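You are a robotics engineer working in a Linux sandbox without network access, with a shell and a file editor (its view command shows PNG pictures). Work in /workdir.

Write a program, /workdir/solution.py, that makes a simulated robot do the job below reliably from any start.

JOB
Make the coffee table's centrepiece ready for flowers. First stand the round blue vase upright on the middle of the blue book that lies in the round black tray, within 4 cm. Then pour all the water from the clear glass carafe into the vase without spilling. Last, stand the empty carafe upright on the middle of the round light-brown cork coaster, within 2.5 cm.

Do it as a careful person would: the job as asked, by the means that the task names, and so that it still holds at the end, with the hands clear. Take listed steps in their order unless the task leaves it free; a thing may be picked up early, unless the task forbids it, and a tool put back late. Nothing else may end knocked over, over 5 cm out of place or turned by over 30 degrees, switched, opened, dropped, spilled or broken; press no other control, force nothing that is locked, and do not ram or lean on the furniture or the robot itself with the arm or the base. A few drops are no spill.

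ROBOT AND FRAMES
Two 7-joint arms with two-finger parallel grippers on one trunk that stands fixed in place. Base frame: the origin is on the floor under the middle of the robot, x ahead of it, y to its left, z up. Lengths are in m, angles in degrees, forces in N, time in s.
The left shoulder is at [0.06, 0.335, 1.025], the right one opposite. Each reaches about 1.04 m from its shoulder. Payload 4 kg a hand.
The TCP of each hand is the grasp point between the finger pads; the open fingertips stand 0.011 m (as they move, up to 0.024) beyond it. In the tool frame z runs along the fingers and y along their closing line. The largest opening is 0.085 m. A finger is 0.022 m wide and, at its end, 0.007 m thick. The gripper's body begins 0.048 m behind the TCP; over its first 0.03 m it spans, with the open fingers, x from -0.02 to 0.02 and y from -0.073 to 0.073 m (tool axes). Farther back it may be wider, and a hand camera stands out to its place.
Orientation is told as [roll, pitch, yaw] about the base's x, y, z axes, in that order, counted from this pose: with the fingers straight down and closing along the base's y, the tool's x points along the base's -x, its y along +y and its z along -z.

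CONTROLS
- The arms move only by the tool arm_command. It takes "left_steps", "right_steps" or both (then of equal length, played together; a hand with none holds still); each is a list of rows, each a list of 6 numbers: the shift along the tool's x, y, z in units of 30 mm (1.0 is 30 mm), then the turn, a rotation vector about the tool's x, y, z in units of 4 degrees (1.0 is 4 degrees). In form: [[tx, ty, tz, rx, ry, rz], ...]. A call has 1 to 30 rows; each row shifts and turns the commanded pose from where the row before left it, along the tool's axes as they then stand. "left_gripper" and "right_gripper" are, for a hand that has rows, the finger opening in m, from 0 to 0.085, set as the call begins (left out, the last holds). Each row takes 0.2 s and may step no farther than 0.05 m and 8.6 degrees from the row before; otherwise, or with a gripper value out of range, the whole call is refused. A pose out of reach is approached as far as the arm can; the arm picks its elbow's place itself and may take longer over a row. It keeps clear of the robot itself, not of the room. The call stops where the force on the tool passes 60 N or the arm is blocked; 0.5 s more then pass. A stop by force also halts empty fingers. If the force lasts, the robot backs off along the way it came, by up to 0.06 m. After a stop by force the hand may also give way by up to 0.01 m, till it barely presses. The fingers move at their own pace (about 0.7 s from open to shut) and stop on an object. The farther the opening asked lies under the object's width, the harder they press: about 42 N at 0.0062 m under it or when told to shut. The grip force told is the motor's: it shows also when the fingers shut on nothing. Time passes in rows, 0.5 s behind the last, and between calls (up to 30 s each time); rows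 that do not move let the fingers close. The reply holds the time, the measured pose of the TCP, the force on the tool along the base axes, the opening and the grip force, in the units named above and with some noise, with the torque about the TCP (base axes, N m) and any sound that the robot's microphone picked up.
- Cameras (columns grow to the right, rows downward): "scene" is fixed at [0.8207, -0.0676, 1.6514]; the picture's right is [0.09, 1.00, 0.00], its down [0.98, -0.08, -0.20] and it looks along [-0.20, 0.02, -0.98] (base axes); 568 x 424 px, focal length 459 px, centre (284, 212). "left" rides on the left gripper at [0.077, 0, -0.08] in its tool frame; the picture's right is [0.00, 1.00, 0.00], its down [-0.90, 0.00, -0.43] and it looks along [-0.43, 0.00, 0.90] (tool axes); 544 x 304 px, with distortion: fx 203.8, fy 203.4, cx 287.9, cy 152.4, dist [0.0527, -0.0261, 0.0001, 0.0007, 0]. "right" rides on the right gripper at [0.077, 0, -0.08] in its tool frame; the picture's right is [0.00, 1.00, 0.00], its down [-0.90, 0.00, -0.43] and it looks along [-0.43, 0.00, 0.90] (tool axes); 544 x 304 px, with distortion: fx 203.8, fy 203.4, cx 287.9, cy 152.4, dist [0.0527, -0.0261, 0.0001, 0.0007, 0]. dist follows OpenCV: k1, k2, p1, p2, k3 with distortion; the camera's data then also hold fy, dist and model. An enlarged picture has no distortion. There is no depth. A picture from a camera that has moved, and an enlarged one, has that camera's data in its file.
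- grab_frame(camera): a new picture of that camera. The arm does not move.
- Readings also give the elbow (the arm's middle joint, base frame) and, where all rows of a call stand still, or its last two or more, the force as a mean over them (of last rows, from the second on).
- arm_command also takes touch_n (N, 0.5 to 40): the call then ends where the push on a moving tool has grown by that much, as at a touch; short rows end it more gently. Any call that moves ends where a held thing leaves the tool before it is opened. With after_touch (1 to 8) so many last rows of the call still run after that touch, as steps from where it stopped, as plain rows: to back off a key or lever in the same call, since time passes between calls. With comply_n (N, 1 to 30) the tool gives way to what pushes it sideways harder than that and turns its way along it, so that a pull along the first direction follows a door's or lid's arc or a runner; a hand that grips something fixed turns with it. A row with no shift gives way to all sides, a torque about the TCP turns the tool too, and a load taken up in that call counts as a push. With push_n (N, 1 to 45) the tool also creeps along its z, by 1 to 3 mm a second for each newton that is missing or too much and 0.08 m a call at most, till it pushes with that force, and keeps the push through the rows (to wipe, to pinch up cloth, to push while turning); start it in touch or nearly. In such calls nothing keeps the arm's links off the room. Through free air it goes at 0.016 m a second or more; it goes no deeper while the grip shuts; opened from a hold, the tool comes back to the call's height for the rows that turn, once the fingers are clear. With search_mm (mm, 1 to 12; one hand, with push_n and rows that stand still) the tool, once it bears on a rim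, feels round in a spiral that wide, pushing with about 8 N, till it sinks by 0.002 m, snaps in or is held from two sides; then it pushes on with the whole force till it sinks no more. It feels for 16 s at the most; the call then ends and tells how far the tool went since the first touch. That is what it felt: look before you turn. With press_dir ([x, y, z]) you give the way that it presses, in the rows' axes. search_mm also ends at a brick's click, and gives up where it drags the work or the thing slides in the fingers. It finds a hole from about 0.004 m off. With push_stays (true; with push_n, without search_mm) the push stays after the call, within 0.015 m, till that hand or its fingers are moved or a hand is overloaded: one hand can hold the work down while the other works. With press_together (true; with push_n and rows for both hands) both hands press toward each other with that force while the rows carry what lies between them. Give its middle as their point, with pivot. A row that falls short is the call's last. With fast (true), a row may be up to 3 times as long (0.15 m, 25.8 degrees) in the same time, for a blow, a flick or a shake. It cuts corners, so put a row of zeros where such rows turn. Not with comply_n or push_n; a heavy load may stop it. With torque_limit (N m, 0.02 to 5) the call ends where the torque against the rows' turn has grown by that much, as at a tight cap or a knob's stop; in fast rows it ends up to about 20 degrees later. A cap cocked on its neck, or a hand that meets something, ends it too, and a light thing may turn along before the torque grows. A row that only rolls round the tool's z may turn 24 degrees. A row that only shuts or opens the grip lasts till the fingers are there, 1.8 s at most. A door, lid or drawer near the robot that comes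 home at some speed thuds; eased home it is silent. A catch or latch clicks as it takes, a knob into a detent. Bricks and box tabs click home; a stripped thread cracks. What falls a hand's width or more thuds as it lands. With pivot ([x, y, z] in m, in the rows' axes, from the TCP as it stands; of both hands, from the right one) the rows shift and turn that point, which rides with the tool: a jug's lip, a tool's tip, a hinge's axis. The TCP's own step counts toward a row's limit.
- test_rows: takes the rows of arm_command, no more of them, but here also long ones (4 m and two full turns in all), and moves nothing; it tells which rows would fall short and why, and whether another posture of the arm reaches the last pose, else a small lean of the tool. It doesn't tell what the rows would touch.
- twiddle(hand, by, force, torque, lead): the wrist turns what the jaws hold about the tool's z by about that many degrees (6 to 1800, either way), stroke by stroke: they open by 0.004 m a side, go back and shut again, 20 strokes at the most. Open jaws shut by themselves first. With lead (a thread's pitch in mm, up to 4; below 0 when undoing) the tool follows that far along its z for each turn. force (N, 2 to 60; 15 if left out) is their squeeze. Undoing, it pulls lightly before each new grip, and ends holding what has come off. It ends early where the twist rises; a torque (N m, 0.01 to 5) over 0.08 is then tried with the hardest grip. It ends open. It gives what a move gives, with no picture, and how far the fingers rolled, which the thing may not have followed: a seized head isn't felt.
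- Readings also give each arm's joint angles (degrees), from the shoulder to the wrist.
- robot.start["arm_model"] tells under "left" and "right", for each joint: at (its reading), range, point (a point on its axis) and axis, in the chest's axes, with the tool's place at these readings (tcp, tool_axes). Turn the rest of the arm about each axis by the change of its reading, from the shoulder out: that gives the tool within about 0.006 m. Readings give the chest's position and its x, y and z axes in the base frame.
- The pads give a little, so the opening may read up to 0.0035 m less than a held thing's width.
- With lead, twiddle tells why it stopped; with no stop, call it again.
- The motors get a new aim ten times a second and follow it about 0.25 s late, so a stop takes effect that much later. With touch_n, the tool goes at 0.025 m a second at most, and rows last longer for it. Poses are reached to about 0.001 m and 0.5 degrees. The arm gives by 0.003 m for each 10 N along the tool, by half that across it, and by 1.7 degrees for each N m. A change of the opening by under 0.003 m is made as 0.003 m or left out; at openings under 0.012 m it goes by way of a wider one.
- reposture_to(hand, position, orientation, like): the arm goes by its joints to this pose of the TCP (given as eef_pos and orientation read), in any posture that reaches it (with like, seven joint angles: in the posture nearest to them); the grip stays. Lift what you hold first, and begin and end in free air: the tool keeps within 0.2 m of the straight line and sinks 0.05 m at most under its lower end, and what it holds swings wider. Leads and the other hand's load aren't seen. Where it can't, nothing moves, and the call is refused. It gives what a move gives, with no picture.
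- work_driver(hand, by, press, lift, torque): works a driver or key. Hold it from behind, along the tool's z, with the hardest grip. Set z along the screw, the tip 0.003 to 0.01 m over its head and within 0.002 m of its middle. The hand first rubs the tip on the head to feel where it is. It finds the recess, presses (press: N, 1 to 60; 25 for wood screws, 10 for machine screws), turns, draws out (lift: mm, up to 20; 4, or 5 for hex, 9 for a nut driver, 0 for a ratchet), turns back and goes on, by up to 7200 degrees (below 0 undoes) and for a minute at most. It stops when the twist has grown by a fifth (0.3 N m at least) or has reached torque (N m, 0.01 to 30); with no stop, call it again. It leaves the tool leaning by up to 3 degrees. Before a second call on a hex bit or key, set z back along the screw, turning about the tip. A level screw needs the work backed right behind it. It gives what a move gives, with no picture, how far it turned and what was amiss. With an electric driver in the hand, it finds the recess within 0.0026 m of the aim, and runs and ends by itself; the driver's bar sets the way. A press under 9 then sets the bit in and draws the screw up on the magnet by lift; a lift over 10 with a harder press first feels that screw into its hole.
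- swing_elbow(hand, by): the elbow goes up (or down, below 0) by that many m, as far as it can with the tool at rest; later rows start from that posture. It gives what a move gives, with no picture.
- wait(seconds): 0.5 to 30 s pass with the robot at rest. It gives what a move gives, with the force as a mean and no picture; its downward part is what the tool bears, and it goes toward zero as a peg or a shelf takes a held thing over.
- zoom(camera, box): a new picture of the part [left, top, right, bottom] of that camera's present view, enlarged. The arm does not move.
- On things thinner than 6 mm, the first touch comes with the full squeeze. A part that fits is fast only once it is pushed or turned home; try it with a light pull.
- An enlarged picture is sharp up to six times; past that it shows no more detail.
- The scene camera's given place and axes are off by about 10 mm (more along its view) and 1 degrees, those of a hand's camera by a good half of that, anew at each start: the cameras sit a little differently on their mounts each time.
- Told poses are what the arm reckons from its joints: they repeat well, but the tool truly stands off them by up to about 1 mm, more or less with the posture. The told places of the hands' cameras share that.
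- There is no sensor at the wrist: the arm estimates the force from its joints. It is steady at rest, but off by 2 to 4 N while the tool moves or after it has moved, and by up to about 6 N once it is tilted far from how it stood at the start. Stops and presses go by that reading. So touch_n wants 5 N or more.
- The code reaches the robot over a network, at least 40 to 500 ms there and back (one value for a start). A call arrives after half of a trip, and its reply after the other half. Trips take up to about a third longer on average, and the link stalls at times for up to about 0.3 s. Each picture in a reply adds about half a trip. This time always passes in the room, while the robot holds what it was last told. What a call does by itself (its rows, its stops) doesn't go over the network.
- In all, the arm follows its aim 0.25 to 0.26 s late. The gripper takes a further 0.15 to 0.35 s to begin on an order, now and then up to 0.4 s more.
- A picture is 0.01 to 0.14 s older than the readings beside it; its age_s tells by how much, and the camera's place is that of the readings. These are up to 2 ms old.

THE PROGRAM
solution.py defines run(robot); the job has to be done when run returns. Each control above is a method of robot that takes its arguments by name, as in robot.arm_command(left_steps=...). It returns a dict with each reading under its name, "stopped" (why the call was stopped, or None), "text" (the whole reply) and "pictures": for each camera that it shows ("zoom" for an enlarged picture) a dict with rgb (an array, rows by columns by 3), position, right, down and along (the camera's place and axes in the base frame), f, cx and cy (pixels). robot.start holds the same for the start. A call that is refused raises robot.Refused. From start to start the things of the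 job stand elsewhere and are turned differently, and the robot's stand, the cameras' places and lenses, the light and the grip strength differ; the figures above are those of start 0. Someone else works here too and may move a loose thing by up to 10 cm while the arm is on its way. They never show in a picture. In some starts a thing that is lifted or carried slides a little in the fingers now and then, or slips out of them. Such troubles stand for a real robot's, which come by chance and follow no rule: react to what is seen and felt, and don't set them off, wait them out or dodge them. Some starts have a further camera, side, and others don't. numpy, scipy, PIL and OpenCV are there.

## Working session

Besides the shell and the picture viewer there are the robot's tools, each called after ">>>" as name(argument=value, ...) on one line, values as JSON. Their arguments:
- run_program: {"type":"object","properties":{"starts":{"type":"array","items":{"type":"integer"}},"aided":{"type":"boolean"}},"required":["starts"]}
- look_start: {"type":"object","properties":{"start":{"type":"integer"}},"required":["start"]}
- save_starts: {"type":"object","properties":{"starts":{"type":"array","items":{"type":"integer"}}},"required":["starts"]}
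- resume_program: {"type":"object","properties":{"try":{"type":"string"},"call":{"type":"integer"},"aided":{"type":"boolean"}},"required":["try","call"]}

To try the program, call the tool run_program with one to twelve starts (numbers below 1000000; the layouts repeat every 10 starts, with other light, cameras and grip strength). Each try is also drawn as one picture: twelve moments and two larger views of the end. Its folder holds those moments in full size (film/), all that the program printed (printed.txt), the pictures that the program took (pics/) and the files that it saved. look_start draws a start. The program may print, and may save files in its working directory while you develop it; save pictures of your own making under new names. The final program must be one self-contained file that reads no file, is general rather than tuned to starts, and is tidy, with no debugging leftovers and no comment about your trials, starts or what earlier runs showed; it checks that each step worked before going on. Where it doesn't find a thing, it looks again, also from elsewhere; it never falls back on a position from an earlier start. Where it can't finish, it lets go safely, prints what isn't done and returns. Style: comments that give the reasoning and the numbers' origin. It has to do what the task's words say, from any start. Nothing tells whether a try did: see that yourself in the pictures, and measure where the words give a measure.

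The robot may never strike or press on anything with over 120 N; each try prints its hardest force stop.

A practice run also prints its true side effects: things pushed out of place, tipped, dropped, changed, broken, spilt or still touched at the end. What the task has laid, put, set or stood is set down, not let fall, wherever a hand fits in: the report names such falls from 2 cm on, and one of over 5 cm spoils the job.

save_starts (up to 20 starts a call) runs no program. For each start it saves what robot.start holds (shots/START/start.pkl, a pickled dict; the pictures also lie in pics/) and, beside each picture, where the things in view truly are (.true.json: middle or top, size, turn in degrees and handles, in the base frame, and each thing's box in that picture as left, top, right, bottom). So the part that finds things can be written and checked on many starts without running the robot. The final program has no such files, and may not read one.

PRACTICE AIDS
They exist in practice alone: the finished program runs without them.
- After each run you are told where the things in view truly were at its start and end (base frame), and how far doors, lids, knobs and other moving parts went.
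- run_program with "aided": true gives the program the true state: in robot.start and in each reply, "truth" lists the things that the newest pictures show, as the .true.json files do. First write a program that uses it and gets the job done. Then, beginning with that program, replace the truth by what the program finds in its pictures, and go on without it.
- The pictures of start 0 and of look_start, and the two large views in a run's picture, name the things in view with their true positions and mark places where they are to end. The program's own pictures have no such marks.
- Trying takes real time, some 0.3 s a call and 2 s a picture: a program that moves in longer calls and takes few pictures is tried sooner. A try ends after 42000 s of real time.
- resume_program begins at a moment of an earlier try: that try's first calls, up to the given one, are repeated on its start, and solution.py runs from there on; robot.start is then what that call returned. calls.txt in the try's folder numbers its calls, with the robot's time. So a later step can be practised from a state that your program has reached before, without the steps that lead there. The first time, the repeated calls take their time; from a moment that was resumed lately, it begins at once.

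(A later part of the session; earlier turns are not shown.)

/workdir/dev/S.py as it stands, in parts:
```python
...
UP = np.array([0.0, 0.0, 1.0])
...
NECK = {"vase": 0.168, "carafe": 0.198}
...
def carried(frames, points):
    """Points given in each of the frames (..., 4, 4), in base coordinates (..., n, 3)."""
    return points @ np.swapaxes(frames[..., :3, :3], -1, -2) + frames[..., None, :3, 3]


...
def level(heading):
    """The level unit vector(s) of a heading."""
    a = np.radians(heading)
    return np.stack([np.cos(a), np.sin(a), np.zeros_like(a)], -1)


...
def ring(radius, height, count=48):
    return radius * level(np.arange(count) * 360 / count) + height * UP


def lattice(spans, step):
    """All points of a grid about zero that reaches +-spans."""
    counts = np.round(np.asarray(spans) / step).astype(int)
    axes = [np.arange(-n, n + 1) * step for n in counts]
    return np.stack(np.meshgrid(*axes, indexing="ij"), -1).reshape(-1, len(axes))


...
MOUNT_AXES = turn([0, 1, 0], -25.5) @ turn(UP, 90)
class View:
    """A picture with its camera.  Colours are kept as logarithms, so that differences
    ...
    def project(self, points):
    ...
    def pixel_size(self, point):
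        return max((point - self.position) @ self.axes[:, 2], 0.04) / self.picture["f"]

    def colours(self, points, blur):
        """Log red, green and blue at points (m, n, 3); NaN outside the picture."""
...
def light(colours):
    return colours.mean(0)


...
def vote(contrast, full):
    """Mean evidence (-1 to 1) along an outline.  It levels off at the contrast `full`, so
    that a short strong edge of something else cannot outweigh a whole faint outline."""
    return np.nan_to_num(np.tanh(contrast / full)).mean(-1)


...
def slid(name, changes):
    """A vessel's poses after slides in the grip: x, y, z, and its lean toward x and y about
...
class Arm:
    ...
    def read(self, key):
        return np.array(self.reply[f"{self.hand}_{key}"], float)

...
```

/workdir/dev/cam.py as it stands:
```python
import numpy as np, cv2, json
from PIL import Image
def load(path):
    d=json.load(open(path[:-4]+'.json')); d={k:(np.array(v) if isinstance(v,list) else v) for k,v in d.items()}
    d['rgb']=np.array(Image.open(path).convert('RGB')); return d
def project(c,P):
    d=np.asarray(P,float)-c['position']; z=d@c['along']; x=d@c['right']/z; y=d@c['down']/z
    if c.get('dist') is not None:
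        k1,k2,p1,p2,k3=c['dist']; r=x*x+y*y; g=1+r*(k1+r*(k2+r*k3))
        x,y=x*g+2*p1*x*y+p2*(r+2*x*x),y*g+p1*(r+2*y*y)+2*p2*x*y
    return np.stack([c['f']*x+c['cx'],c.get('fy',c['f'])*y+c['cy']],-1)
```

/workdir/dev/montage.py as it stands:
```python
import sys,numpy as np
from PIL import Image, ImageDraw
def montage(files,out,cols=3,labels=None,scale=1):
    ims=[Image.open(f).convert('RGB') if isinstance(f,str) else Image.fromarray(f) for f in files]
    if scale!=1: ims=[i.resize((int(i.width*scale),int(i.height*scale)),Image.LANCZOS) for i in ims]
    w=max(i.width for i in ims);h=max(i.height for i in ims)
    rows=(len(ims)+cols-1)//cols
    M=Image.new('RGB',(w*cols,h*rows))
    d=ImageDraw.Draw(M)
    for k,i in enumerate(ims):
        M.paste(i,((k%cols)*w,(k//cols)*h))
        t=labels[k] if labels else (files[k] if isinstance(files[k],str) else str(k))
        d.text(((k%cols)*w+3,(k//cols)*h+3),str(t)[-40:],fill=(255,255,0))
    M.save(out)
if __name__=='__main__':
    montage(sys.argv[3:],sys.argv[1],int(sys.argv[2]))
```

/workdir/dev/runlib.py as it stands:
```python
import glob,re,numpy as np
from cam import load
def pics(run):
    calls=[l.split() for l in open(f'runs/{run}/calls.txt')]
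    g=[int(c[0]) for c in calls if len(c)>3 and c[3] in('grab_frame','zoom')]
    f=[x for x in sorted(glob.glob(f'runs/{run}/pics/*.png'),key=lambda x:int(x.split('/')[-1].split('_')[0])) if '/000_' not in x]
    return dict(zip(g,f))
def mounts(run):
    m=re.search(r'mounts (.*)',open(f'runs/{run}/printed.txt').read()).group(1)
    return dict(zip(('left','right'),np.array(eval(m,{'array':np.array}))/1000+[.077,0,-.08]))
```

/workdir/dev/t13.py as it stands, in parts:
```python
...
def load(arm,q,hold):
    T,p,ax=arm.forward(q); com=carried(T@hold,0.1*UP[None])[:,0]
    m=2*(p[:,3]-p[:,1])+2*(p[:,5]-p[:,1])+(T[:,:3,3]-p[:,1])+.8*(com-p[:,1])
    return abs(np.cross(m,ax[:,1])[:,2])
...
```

View /workdir/dev/m.png

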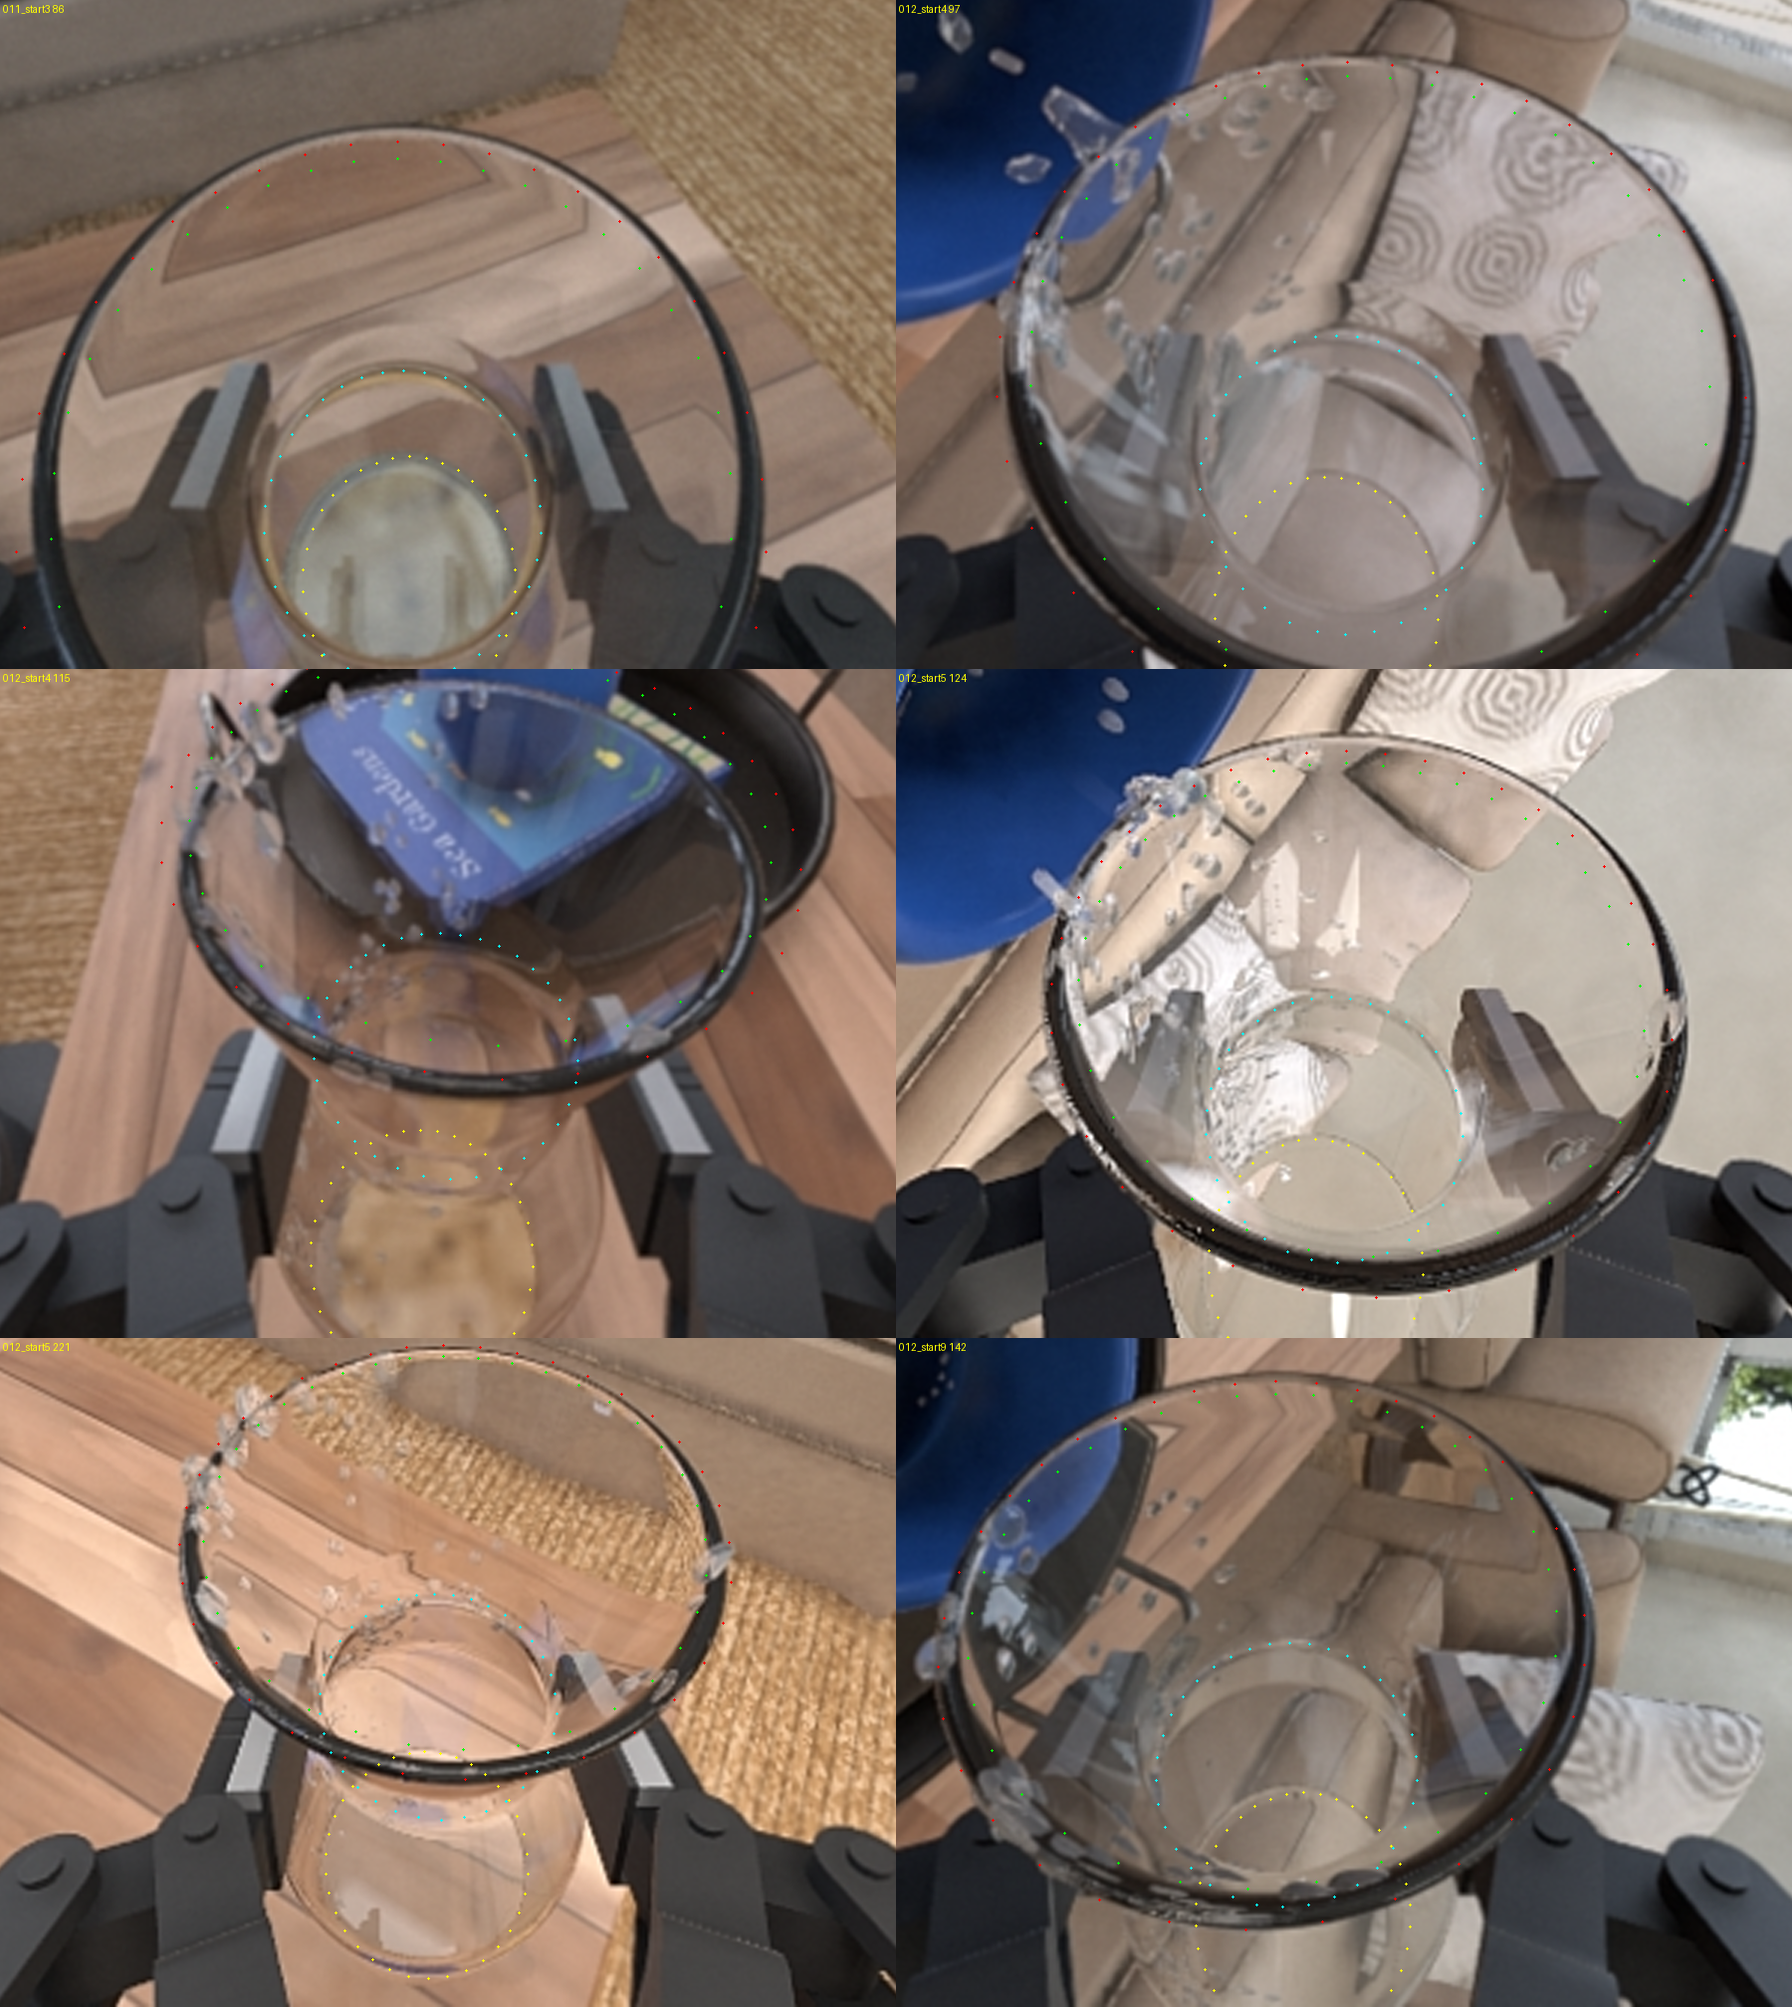

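```bash
cd /workdir && cat > dev/t17.py <<'E'
import sys,pickle,time; sys.path.insert(0,'dev')
from S import *
import S
from runlib import *
from multiprocessing import Pool
cv2.setNumThreads(1)
np.set_printoptions(precision=1,suppress=True,linewidth=200)
D=[d for d in pickle.load(open('dev/held.pkl','rb')) if d['name']=='carafe']
def err(d,h): return ((np.linalg.inv(h)@np.r_[d['centre'],1])[:3]-.125*UP)*1000
D=[d for i,d in enumerate(D) if i%6==0 or np.linalg.norm(err(d,d['hold']))>6 or d['w']<55.5]
def match(view,frames,step,W):
    def across(points,width,offsets):
        middle=points.mean(0); pixel=view.pixel_size(middle)
        doubt=step*max(1,abs(middle[2]-NECK['carafe'])/0.06)
        gap=max(width+W['px']*pixel,doubt)
        return [light(view.colours(carried(frames,points+d*gap*ring(1,0,len(points))),0.5*doubt/pixel)) for d in offsets]
    n=W['n']; total=0
    a,b=across(ring(W['r'],.25,n),0,(-1,1)); total=total+W['edge']*vote(np.maximum(b-a,W['floor']),W['full'])
    neck=ring(W['nr'],W['nz']); neck[:,2]-=.3*neck[:,0]
    for pts,w,k in ((ring(.0357,.25),.001,W['rim']),(neck,.002,W['neck']),(ring(.047,W['fz']),0.0,W['foot'])):
        if k:
            i,l,o=across(pts,w,(-1,0,1)); total=total+k*vote(np.maximum(np.minimum(i,o)-l,-.03),.25)
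    return total
def fh(d,W):
    hold=d['prev'] if np.linalg.norm(err(d,d['prev']))<20 else d['prev']
    view,inward=View(load(d['f'])),np.linalg.inv(hold)
    view.position,view.axes=carried(inward,d['mount'])[0],inward[:3,:3]@MOUNT_AXES
    def score(ch,step):
        f=slid('carafe',ch); h=hold@f
        y=h[:,1,3]+NECK['carafe']*h[:,1,2]; roll=np.degrees(h[:,1,2])
        return match(view,f,step,W)-W['prior']*((y/.002)**2+(roll/2)**2)
    def refined(change,step):
        for _ in range(40):
            changes=change+lattice([step]*5,step); s=score(changes,step)
            if s.max()>s[len(s)//2]: change=changes[np.argmax(s)]
            elif step>.0003: step/=2
            else: break
        return hold@slid('carafe',change[None])[0],float(s.max())
    sl=lattice([.014,0,.018,.014,0],.002); lk=sl[np.argsort(-score(sl,.002))[:4]]
    h,q=max((refined(c,.001) for c in (np.zeros(5),*lk)),key=lambda f:f[1])
    return np.r_[err(d,h),q]
base=dict(px=1.5,n=48,r=.037,edge=1/3,floor=-.03,full=.5,nr=.0265,nz=.185,rim=1/3,neck=1/3,foot=0,fz=.004,prior=0)
if __name__=='__main__':
  print(len(D))
  with Pool(2) as P:
    for ch in eval(sys.argv[1]):
        t=time.time(); W=dict(base,**ch); E=np.array(P.starmap(fh,[(d,W) for d in D])); N=np.linalg.norm(E[:,:3],axis=1)
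        print(ch,'mean',E[:,:3].mean(0),'sd',E[:,:3].std(0),'pct',np.percentile(N,[50,90,95,100]),'q',(100*np.percentile(E[:,3],[0,5,50])).round(),round(time.time()-t),[(D[i]['run'][1:3]+D[i]['run'][8:],D[i]['call'],round(N[i])) for i in np.argsort(-N)[:5]],flush=True)
E
OMP_NUM_THREADS=1 python3 dev/t17.py "[dict(edge=0,rim=.5,neck=.5),{},dict(prior=.01),dict(prior=.01,rim=0),dict(prior=.01,foot=1/3),dict(prior=.01,foot=1/3,rim=0)]"
```

```text
119
{'edge': 0, 'rim': 0.5, 'neck': 0.5} mean [-2.6  1.5 -0.1] sd [5.1 3.3 1. ] pct [ 3.   9.1 11.7 31.1] q [16. 29. 39.] 21 [('12t4', 115, 31), ('12t4', 118, 29), ('12t4', 121, 28), ('12t5', 124, 14), ('12t5', 221, 13)]
{} mean [-2.9  1.3  0.1] sd [4.3 2.7 0.9] pct [ 3.5  7.7  8.9 30.6] q [21. 30. 38.] 22 [('12t4', 115, 31), ('12t4', 118, 28), ('12t4', 121, 16), ('12t5', 221, 13), ('12t5', 219, 10)]
{'prior': 0.01} mean [-2.9  0.9  0. ] sd [4.7 1.7 0.9] pct [ 3.2  6.7  7.6 29.8] q [22. 29. 38.] 22 [('12t4', 115, 30), ('12t4', 121, 28), ('12t4', 118, 27), ('12t5', 139, 10), ('12t9', 166, 8)]
{'prior': 0.01, 'rim': 0} mean [-2.4  0.9  0.4] sd [5.7 2.  2.2] pct [ 3.3  8.3 10.9 29.1] q [13. 17. 21.] 15 [('12t4', 115, 29), ('12t4', 121, 28), ('12t5', 213, 27), ('12t4', 118, 27), ('12t9', 142, 16)]
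{'prior': 0.01, 'foot': 0.3333333333333333} mean [-2.5  0.8 -0. ] sd [4.3 1.7 1. ] pct [ 2.8  6.5  7.4 29.2] q [19. 28. 36.] 29 [('12t4', 115, 29), ('12t4', 118, 28), ('12t5', 139, 10), ('12t5', 221, 9), ('12t9', 166, 8)]
{'prior': 0.01, 'foot': 0.3333333333333333, 'rim': 0} mean [-2.4  0.8  0.4] sd [5.8 2.  2.2] pct [ 3.1  9.  12.5 28.7] q [13. 16. 20.] 22 [('12t4', 115, 29), ('12t4', 118, 28), ('12t4', 121, 28), ('12t5', 213, 27), ('12t5', 221, 16)]
```

```bash
cd /workdir && cat > dev/t18.py <<'E'
from t17 import *
import t17
from montage import montage
keep={}
def e2(d,h): keep['h']=h; return np.zeros(3)
ims=[];L=[]
for d in D:
    if (d['run'],d['call']) in (('012_start4',113),('012_start4',115),('012_start4',118),('012_start5',139),('012_start5',221),('012_start9',166)):
        e=t17.err; t17.err=e2; q=fh(d,dict(base,prior=.01))[3]; t17.err=e; h=keep['h']
        p=load(d['f']); v=View(p); inward=np.linalg.inv(h); v.position,v.axes=carried(inward,d['mount'])[0],inward[:3,:3]@MOUNT_AXES
        im=cv2.resize(np.array(p['rgb'],np.uint8),None,fx=3,fy=3,interpolation=cv2.INTER_CUBIC)
        neck=ring(.0265,.185); neck[:,2]-=.3*neck[:,0]
        for pts,c in ((ring(.037,.25),(255,0,0)),(neck,(0,255,255)),(ring(.047,0),(255,255,0))):
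            for u in v.project(pts)*3: cv2.circle(im,tuple(int(x) for x in u),2,c,-1)
        ims.append(im[200:,450:1350]); L.append(f"{d['run']} {d['call']} {err(d,h)}"); print(L[-1],v.position*1000,d['mount'])
montage(ims,'dev/m.png',2,L,scale=.8)
E
PYTHONPATH=dev python3 dev/t18.py
```

```text
Traceback (most recent call last):
  File "/workdir/dev/t18.py", line 1, in <module>
    from t17 import *
  File "/workdir/dev/t17.py", line 2, in <module>
    from S import *
  File "/workdir/dev/S.py", line 14, in <module>
    import cv2
ModuleNotFoundError: No module named 'cv2'
```

View /workdir/dev/m.png

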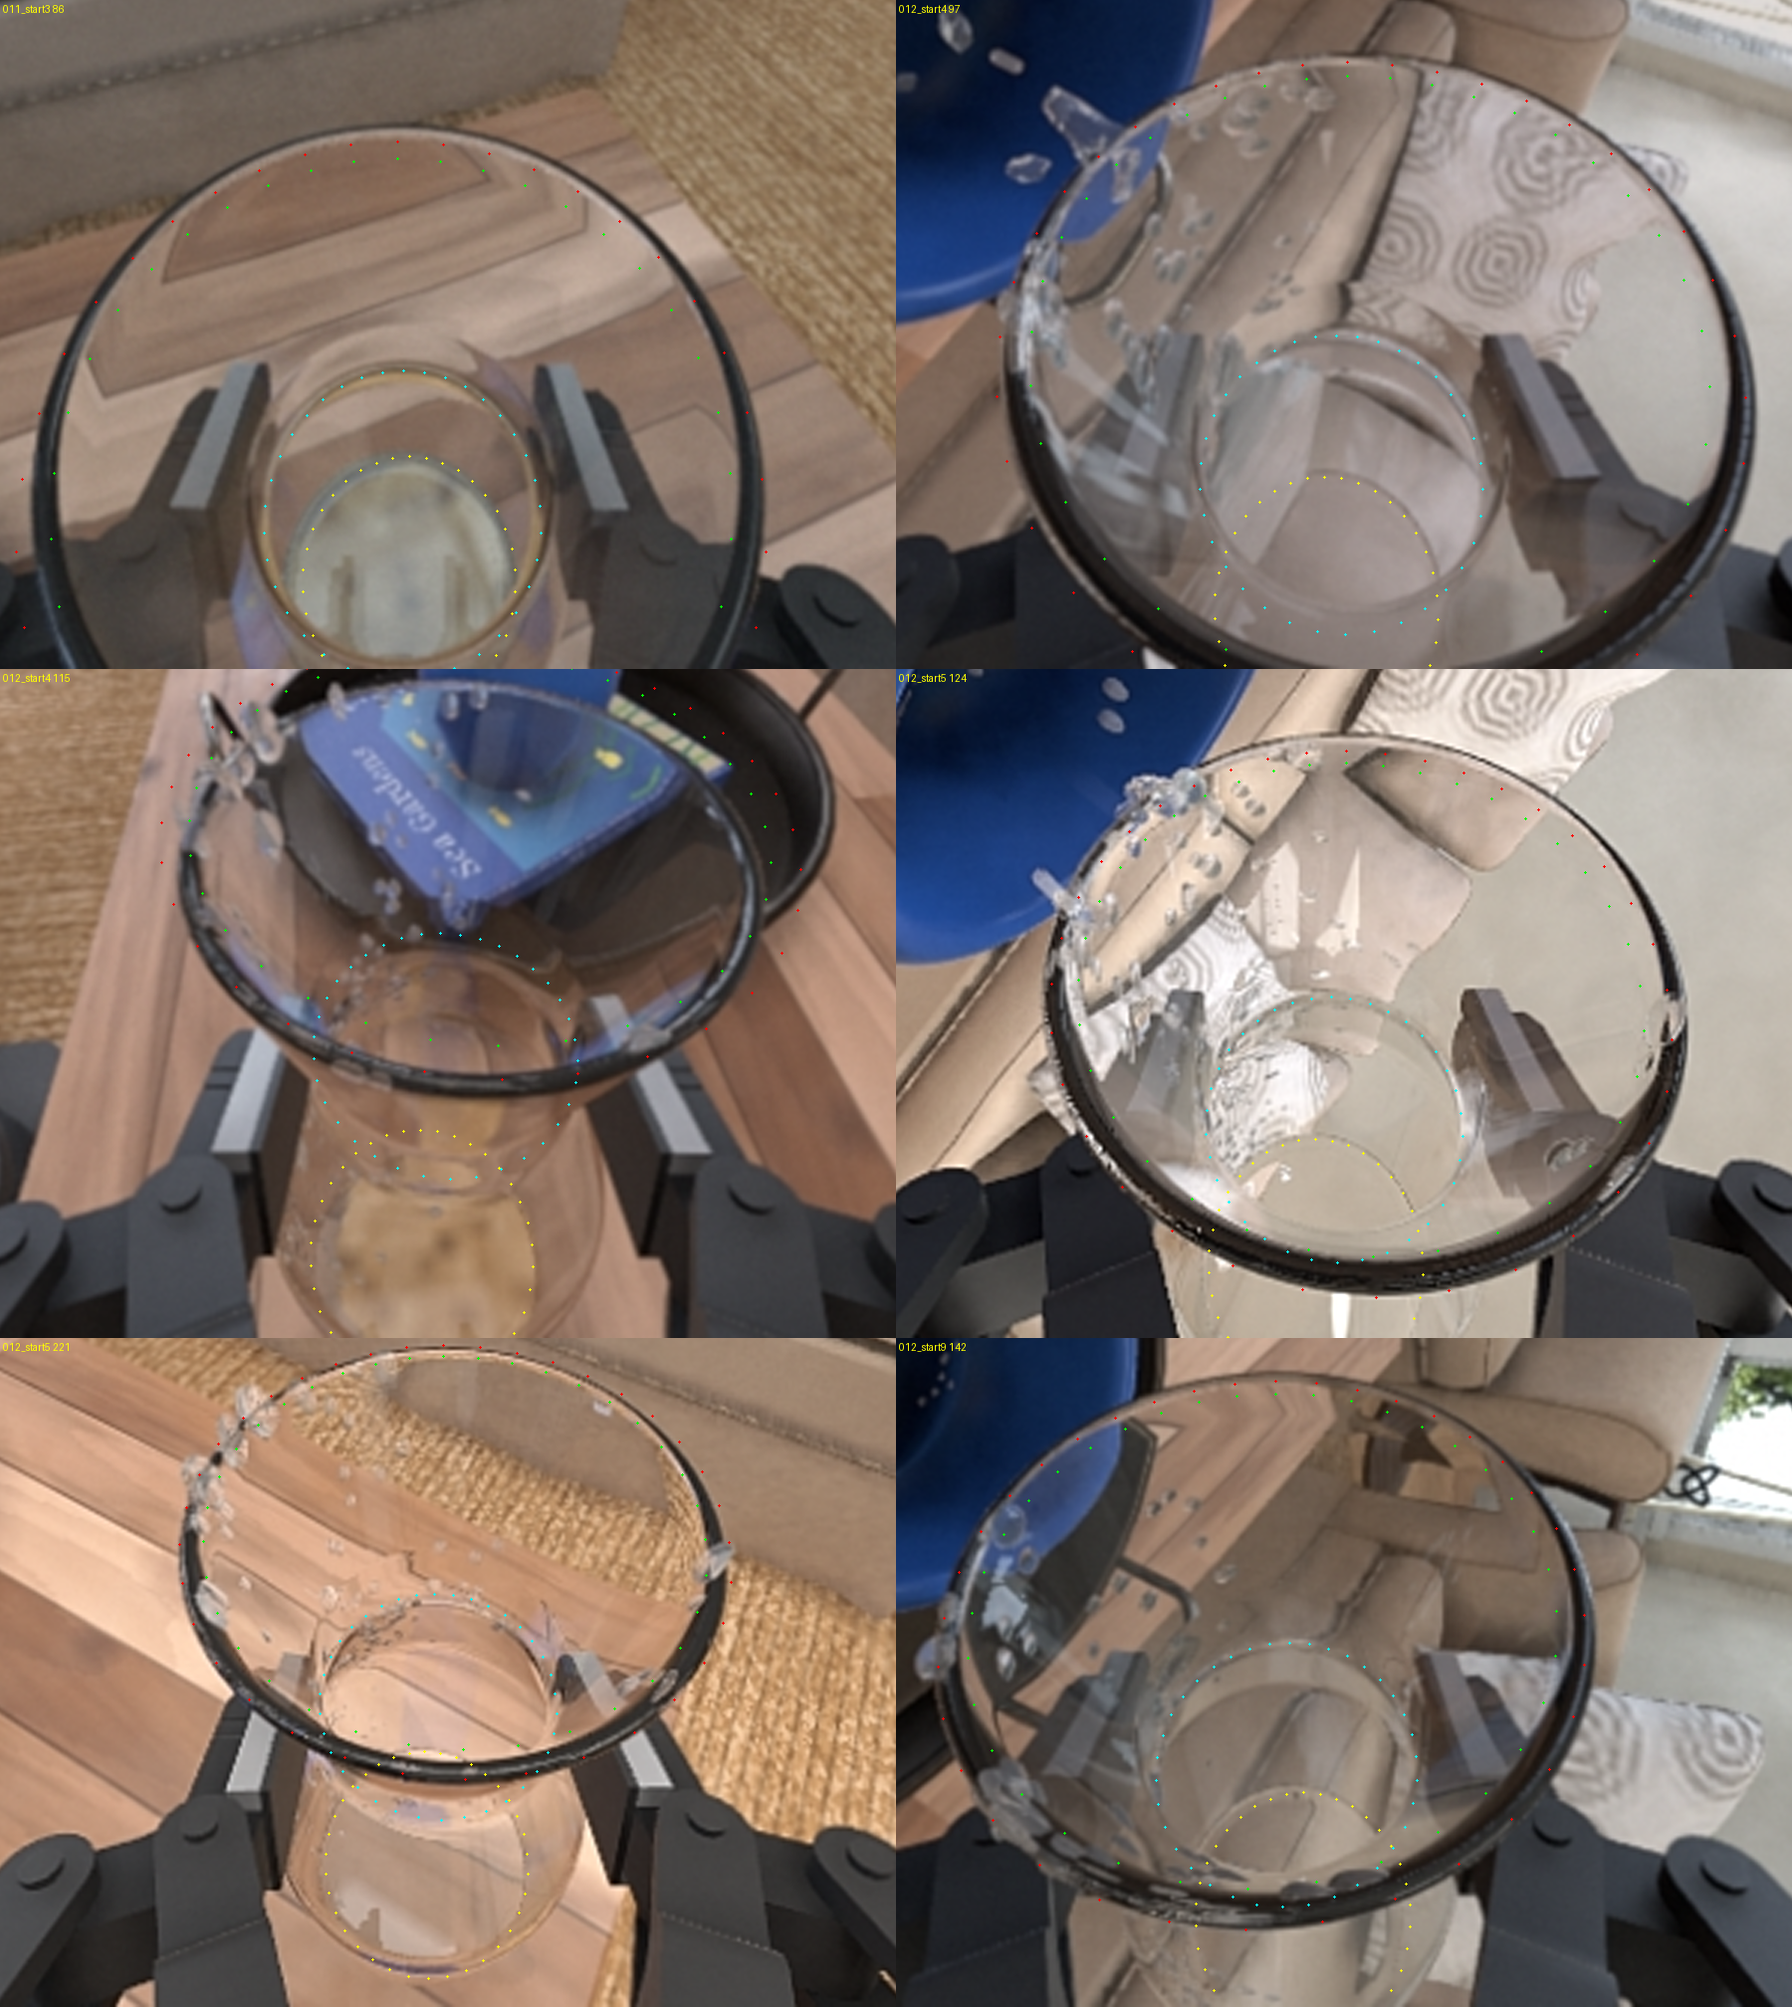

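```bash
cd /workdir && python3 dev/t18.py
```

```text
012_start4 113 [-3.1  6.2 -1. ] [-58.2   5.2 305.6] [ 0.1 -0.  -0.1]
012_start4 115 [-28.5   6.8  -5.3] [-46.5   4.9 309.2] [ 0.1 -0.  -0.1]
012_start4 118 [-26.7  -1.8  -3. ] [-46.6   8.6 311.2] [ 0.1 -0.  -0.1]
012_start5 139 [-10.   -1.1   0.7] [-47.2   6.5 316.3] [ 0.1 -0.  -0.1]
012_start5 221 [-2.2 -2.3  0.2] [-53.7   6.4 316.4] [ 0.1 -0.  -0.1]
012_start9 166 [5.1 5.7 1.7] [-46.4  -8.  308. ] [ 0.1  0.  -0.1]
```

View /workdir/dev/m.png

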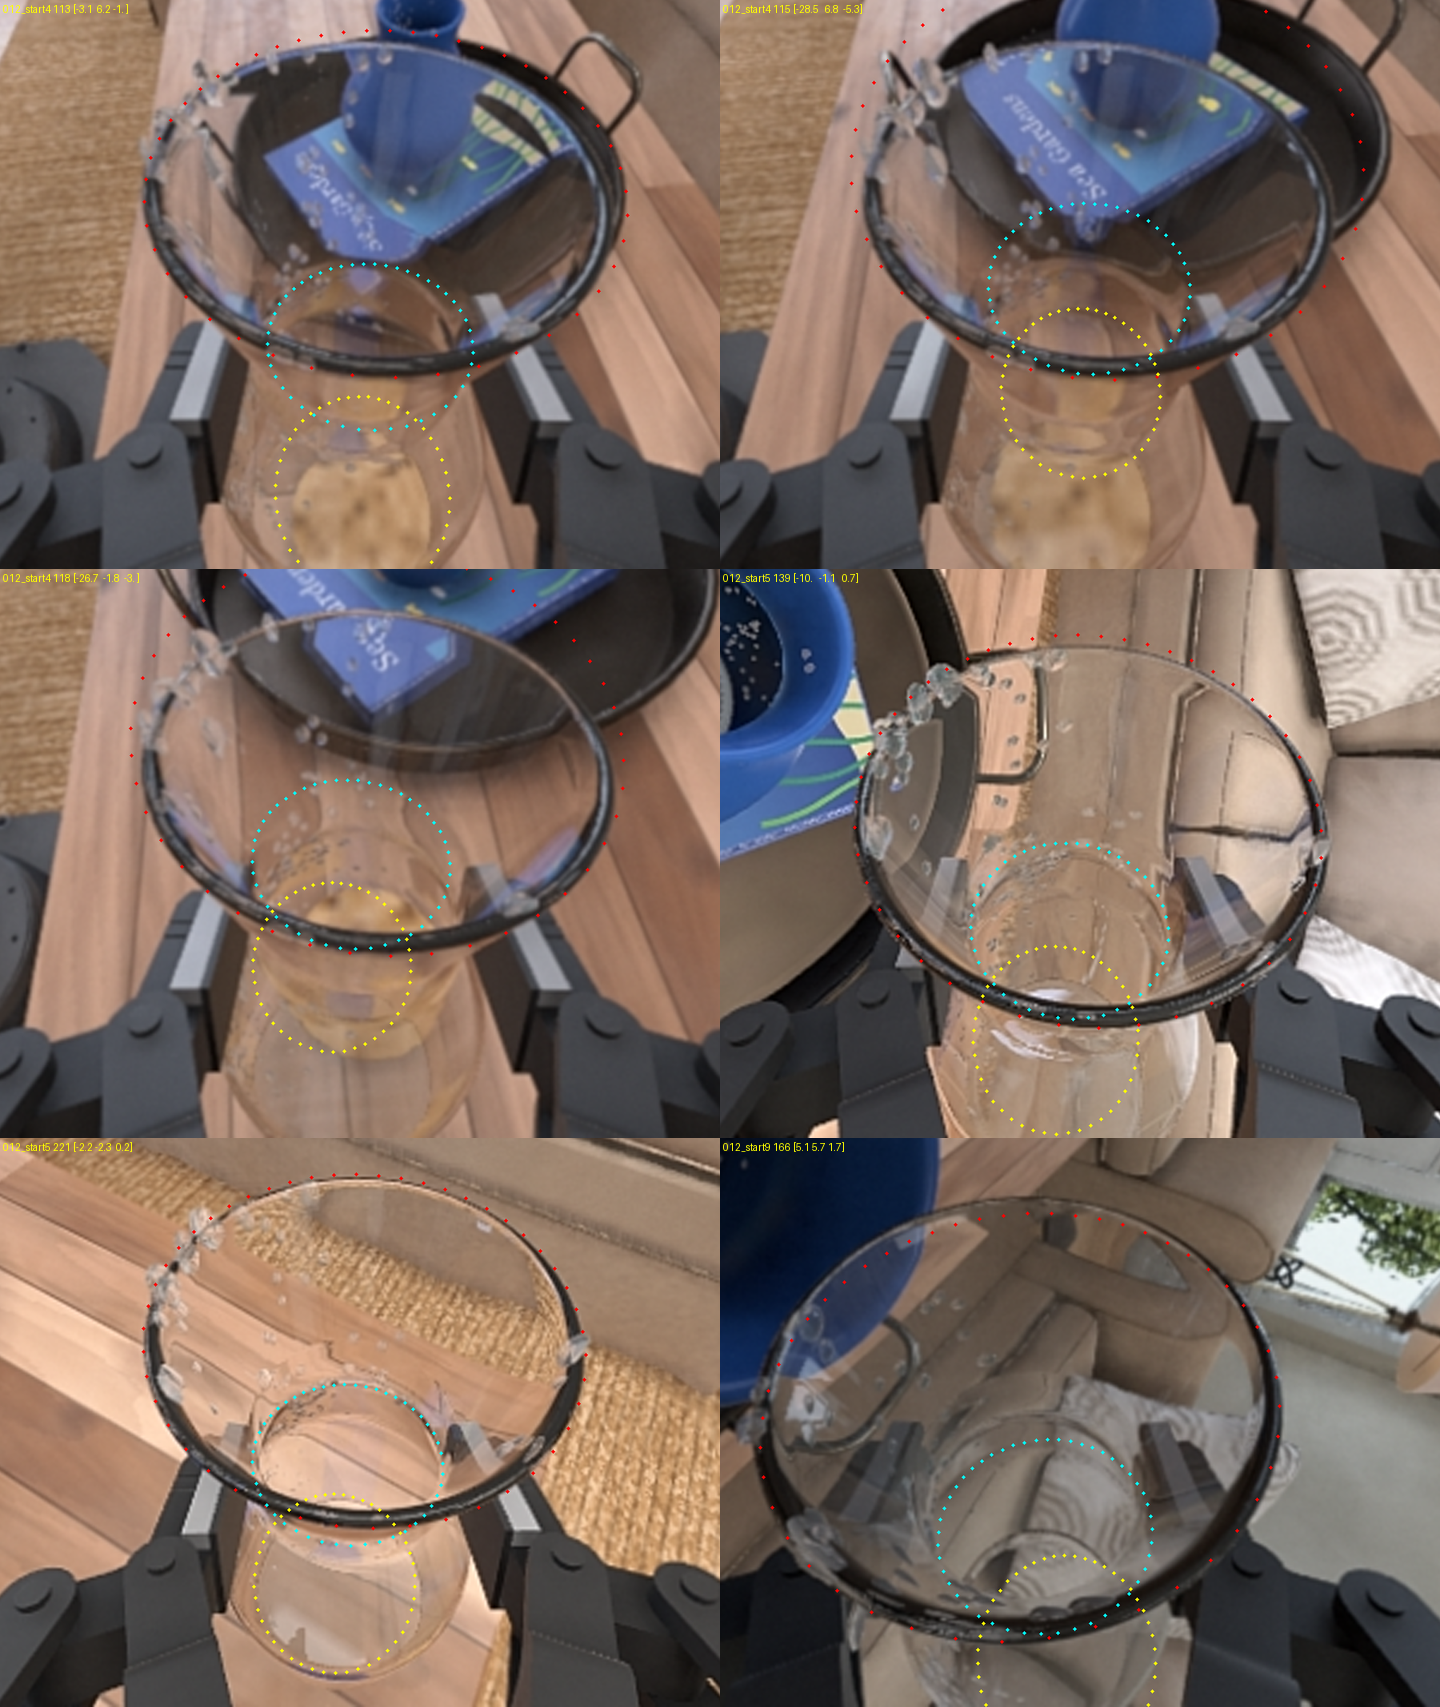

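```bash
cd /workdir && python3 - <<'E'
s=open('dev/t17.py').read()
a=s.index('def match('); b=s.index('def fh(')
s=s[:a]+'''def match(view,frames,step,W):
    def across(radius,height,angles,width):
        out=level(angles); points=np.reshape(radius,(-1,1))*out+np.reshape(height,(-1,1))*UP
        middle=points.mean(0); pixel=view.pixel_size(middle)
        doubt=step*max(1,abs(middle[2]-NECK['carafe'])/0.06)
        gap=np.maximum(np.reshape(width,(-1,1))+W['px']*pixel,doubt)
        return [light(view.colours(carried(frames,points+d*gap*out),0.5*doubt/pixel)) for d in (-1,0,1)]
    dark=lambda i,l,o:np.maximum(np.minimum(i,o)-l,-.03)
    total=0
    A=np.linspace(-W['fa'],W['fa'],W['n']); i,l,o=across(W['fr'],.25,A,W['fw'])
    total=total+W['far']*vote(np.maximum(dark(i,l,o),W['br']*(l-np.maximum(i,o))-1e-9) if W['br'] else dark(i,l,o),W['ff'])
    A=np.linspace(W['fa'],360-W['fa'],W['n']); i,l,o=across(W['r'],.25,A,W['w']); total=total+W['near']*vote(dark(i,l,o),W['full'])
    if W['edge']: i,l,o=across(W['er'],.25,np.arange(0,360,7.5),0); total=total+W['edge']*vote(np.maximum(o-i,-.03),.5)
    A=np.linspace(-W['na'],W['na'],W['n']); total=total+W['neck']*vote(dark(*across(W['nr'],W['nz']-.008*np.cos(np.radians(A)),A,W['nw'])),W['nf'])
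    if W['foot']: A=np.linspace(-70,70,W['n']); total=total+W['foot']*vote(dark(*across(.047,W['fz'],A,0.001)),.15)
    return total/(W['far']+W['near']+W['neck']+W['foot']+W['edge'])
'''+s[b:]
import re
s=re.sub(r'base=dict\(.*\)','base=dict(px=1.5,n=32,fa=80,fr=.036,fw=.0007,far=1,br=0,ff=.25,r=.0355,w=.0014,near=1,full=.4,edge=0,er=.0367,na=115,neck=1,nr=.0265,nz=.185,nw=.002,nf=.25,foot=0,fz=.004,prior=.01)',s)
open('dev/t17.py','w').write(s)
E
OMP_NUM_THREADS=1 python3 dev/t17.py "[{},dict(br=1),dict(edge=1),dict(edge=1,br=1),dict(foot=1),dict(foot=.5,edge=1,br=1),dict(neck=.5,edge=1,br=1),dict(neck=0.01,edge=1,br=1),dict(nw=.001,edge=1,br=1),dict(nz=.19,edge=1,br=1),dict(nz=.18,edge=1,br=1)]"
```

```text
119
{} mean [-1.5  0.4 -0.3] sd [1.9 1.5 0.7] pct [ 2.4  4.3  5.2 11.2] q [20. 29. 44.] 20 [('12t4', 115, 11), ('12t9', 160, 7), ('12t9', 73, 6), ('12t5', 82, 6), ('12t4', 121, 5)]
{'br': 1} mean [-1.3  0.5 -0.1] sd [2.3 1.3 0.7] pct [2.6 4.3 5.2 9.9] q [25. 30. 46.] 20 [('12t4', 97, 10), ('12t0', 97, 7), ('12t9', 95, 6), ('12t5', 85, 6), ('12t5', 82, 6)]
{'edge': 1} mean [-2.   0.4 -0.2] sd [3.3 1.3 0.7] pct [ 2.4  4.3  5.4 30.8] q [18. 30. 44.] 29 [('12t4', 118, 31), ('12t4', 115, 12), ('12t5', 213, 7), ('12t9', 95, 6), ('12t4', 113, 6)]
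{'edge': 1, 'br': 1} mean [-1.7  0.4 -0.1] sd [3.6 1.2 0.7] pct [ 2.6  4.5  5.6 30.8] q [18. 30. 44.] 30 [('12t4', 118, 31), ('12t4', 115, 12), ('12t4', 97, 10), ('12t5', 213, 7), ('12t0', 97, 7)]
{'foot': 1} mean [-2.   0.2 -0.3] sd [2.3 1.3 0.8] pct [ 2.4  4.6  5.8 12.5] q [15. 20. 34.] 26 [('11t3', 109, 13), ('12t4', 115, 11), ('12t4', 118, 11), ('12t4', 121, 9), ('12t9', 95, 7)]
{'foot': 0.5, 'edge': 1, 'br': 1} mean [-1.7  0.5 -0.2] sd [2.2 1.3 0.7] pct [ 2.5  4.4  5.2 11.3] q [20. 26. 39.] 34 [('12t4', 115, 11), ('12t4', 121, 8), ('12t9', 95, 7), ('12t0', 97, 7), ('12t5', 213, 6)]
{'neck': 0.5, 'edge': 1, 'br': 1} mean [-2.   0.4 -0.1] sd [3.5 1.1 0.7] pct [ 2.6  4.6  6.1 30.8] q [22. 32. 48.] 27 [('12t4', 118, 31), ('12t4', 121, 10), ('12t4', 97, 9), ('12t4', 157, 7), ('12t5', 213, 7)]
{'neck': 0.01, 'edge': 1, 'br': 1} mean [-2.3  0.2 -0.1] sd [3.9 1.2 0.8] pct [ 3.2  5.7  6.5 30.8] q [26. 35. 54.] 31 [('12t4', 118, 31), ('12t4', 121, 11), ('12t4', 140, 8), ('12t7', 795, 8), ('12t4', 157, 7)]
{'nw': 0.001, 'edge': 1, 'br': 1} mean [-2.   0.4 -0.1] sd [3.4 1.2 0.7] pct [ 2.6  4.6  5.2 30.8] q [18. 30. 44.] 28 [('12t4', 118, 31), ('12t4', 115, 10), ('12t0', 97, 7), ('12t9', 95, 6), ('12t4', 113, 6)]
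{'nz': 0.19, 'edge': 1, 'br': 1} mean [-0.8  0.4 -0.2] sd [5.6 1.2 0.8] pct [ 3.2  5.6  6.1 50. ] q [19. 29. 42.] 29 [('12t4', 118, 50), ('12t4', 115, 8), ('12t7', 111, 7), ('12t5', 187, 7), ('12t0', 97, 6)]
{'nz': 0.18, 'edge': 1, 'br': 1} mean [-4.   0.2  0.1] sd [5.5 1.2 0.8] pct [ 4.3  6.9  7.4 55.6] q [18. 29. 45.] 28 [('12t4', 118, 56), ('12t4', 113, 10), ('12t7', 532, 10), ('12t7', 693, 8), ('12t7', 175, 7)]
```

```bash
cd /workdir && OMP_NUM_THREADS=1 python3 dev/t17.py "[dict(br=.5),dict(br=.5,nz=.187),dict(br=.5,nz=.187,fr=.0364),dict(br=.5,nz=.187,fr=.0368),dict(br=.5,nz=.187,fr=.0364,fw=.0003),dict(br=.5,nz=.187,fr=.0364,prior=.02),dict(br=.5,nz=.187,fr=.0364,prior=.004),dict(br=.5,nz=.187,fr=.0364,r=.035),dict(br=.5,nz=.187,fr=.0364,n=48),dict(nz=.187,fr=.0364)]"
```

```text
119
{'br': 0.5} mean [-1.4  0.4 -0.2] sd [2.1 1.3 0.7] pct [2.4 4.3 5.2 9.8] q [26. 29. 44.] 18 [('12t4', 97, 10), ('12t0', 97, 7), ('12t9', 73, 6), ('12t5', 82, 6), ('12t9', 160, 6)]
{'br': 0.5, 'nz': 0.187} mean [ 0.   0.5 -0.4] sd [2.4 1.5 0.7] pct [2.4 4.4 4.8 9.9] q [23. 29. 43.] 19 [('12t4', 115, 10), ('12t0', 97, 6), ('12t9', 160, 6), ('12t5', 358, 6), ('12t3', 116, 5)]
{'br': 0.5, 'nz': 0.187, 'fr': 0.0364} mean [-0.   0.5 -0. ] sd [2.3 1.3 0.7] pct [2.3 4.1 4.6 7.2] q [23. 28. 42.] 16 [('12t9', 160, 7), ('12t0', 97, 6), ('12t5', 213, 6), ('12t3', 116, 5), ('12t5', 358, 5)]
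{'br': 0.5, 'nz': 0.187, 'fr': 0.0368} mean [-0.1  0.4  0.2] sd [2.4 1.7 0.8] pct [2.5 4.3 4.7 9.3] q [22. 28. 40.] 15 [('12t4', 115, 9), ('12t5', 221, 8), ('12t9', 160, 6), ('12t5', 213, 5), ('12t5', 358, 5)]
{'br': 0.5, 'nz': 0.187, 'fr': 0.0364, 'fw': 0.0003} mean [-0.9  0.4  0.1] sd [3.5 1.5 0.7] pct [ 2.5  4.5  5.8 19. ] q [22. 26. 38.] 16 [('12t3', 318, 19), ('12t3', 85, 16), ('12t3', 64, 15), ('12t4', 115, 9), ('12t9', 160, 7)]
{'br': 0.5, 'nz': 0.187, 'fr': 0.0364, 'prior': 0.02} mean [-0.2  0.4 -0.1] sd [3.4 1.2 0.7] pct [ 2.2  4.1  4.6 28. ] q [15. 28. 42.] 15 [('12t4', 118, 28), ('12t9', 160, 7), ('12t5', 358, 6), ('12t5', 213, 6), ('12t3', 116, 5)]
{'br': 0.5, 'nz': 0.187, 'fr': 0.0364, 'prior': 0.004} mean [-0.1  0.7 -0.1] sd [2.4 1.7 0.7] pct [ 2.4  4.6  5.5 10.1] q [24. 28. 42.] 14 [('12t4', 115, 10), ('12t5', 221, 7), ('12t9', 160, 7), ('12t0', 97, 6), ('12t4', 118, 6)]
{'br': 0.5, 'nz': 0.187, 'fr': 0.0364, 'r': 0.035} mean [-0.1  0.5 -0.5] sd [2.4 1.6 0.7] pct [2.4 4.5 5.  9.1] q [22. 27. 39.] 16 [('12t4', 115, 9), ('12t5', 221, 9), ('12t9', 160, 7), ('12t5', 243, 6), ('12t5', 292, 5)]
{'br': 0.5, 'nz': 0.187, 'fr': 0.0364, 'n': 48} mean [-0.2  0.7  0. ] sd [2.4 1.2 0.7] pct [2.4 4.3 4.9 6.7] q [22. 27. 42.] 23 [('12t0', 97, 7), ('12t5', 358, 5), ('12t4', 113, 5), ('12t4', 121, 5), ('12t5', 213, 5)]
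{'nz': 0.187, 'fr': 0.0364} mean [-0.7  0.4 -0.1] sd [1.9 1.4 0.7] pct [2.  4.1 4.8 9.6] q [21. 28. 41.] 18 [('12t4', 115, 10), ('12t4', 118, 5), ('12t5', 213, 5), ('12t4', 113, 5), ('12t5', 358, 5)]
```

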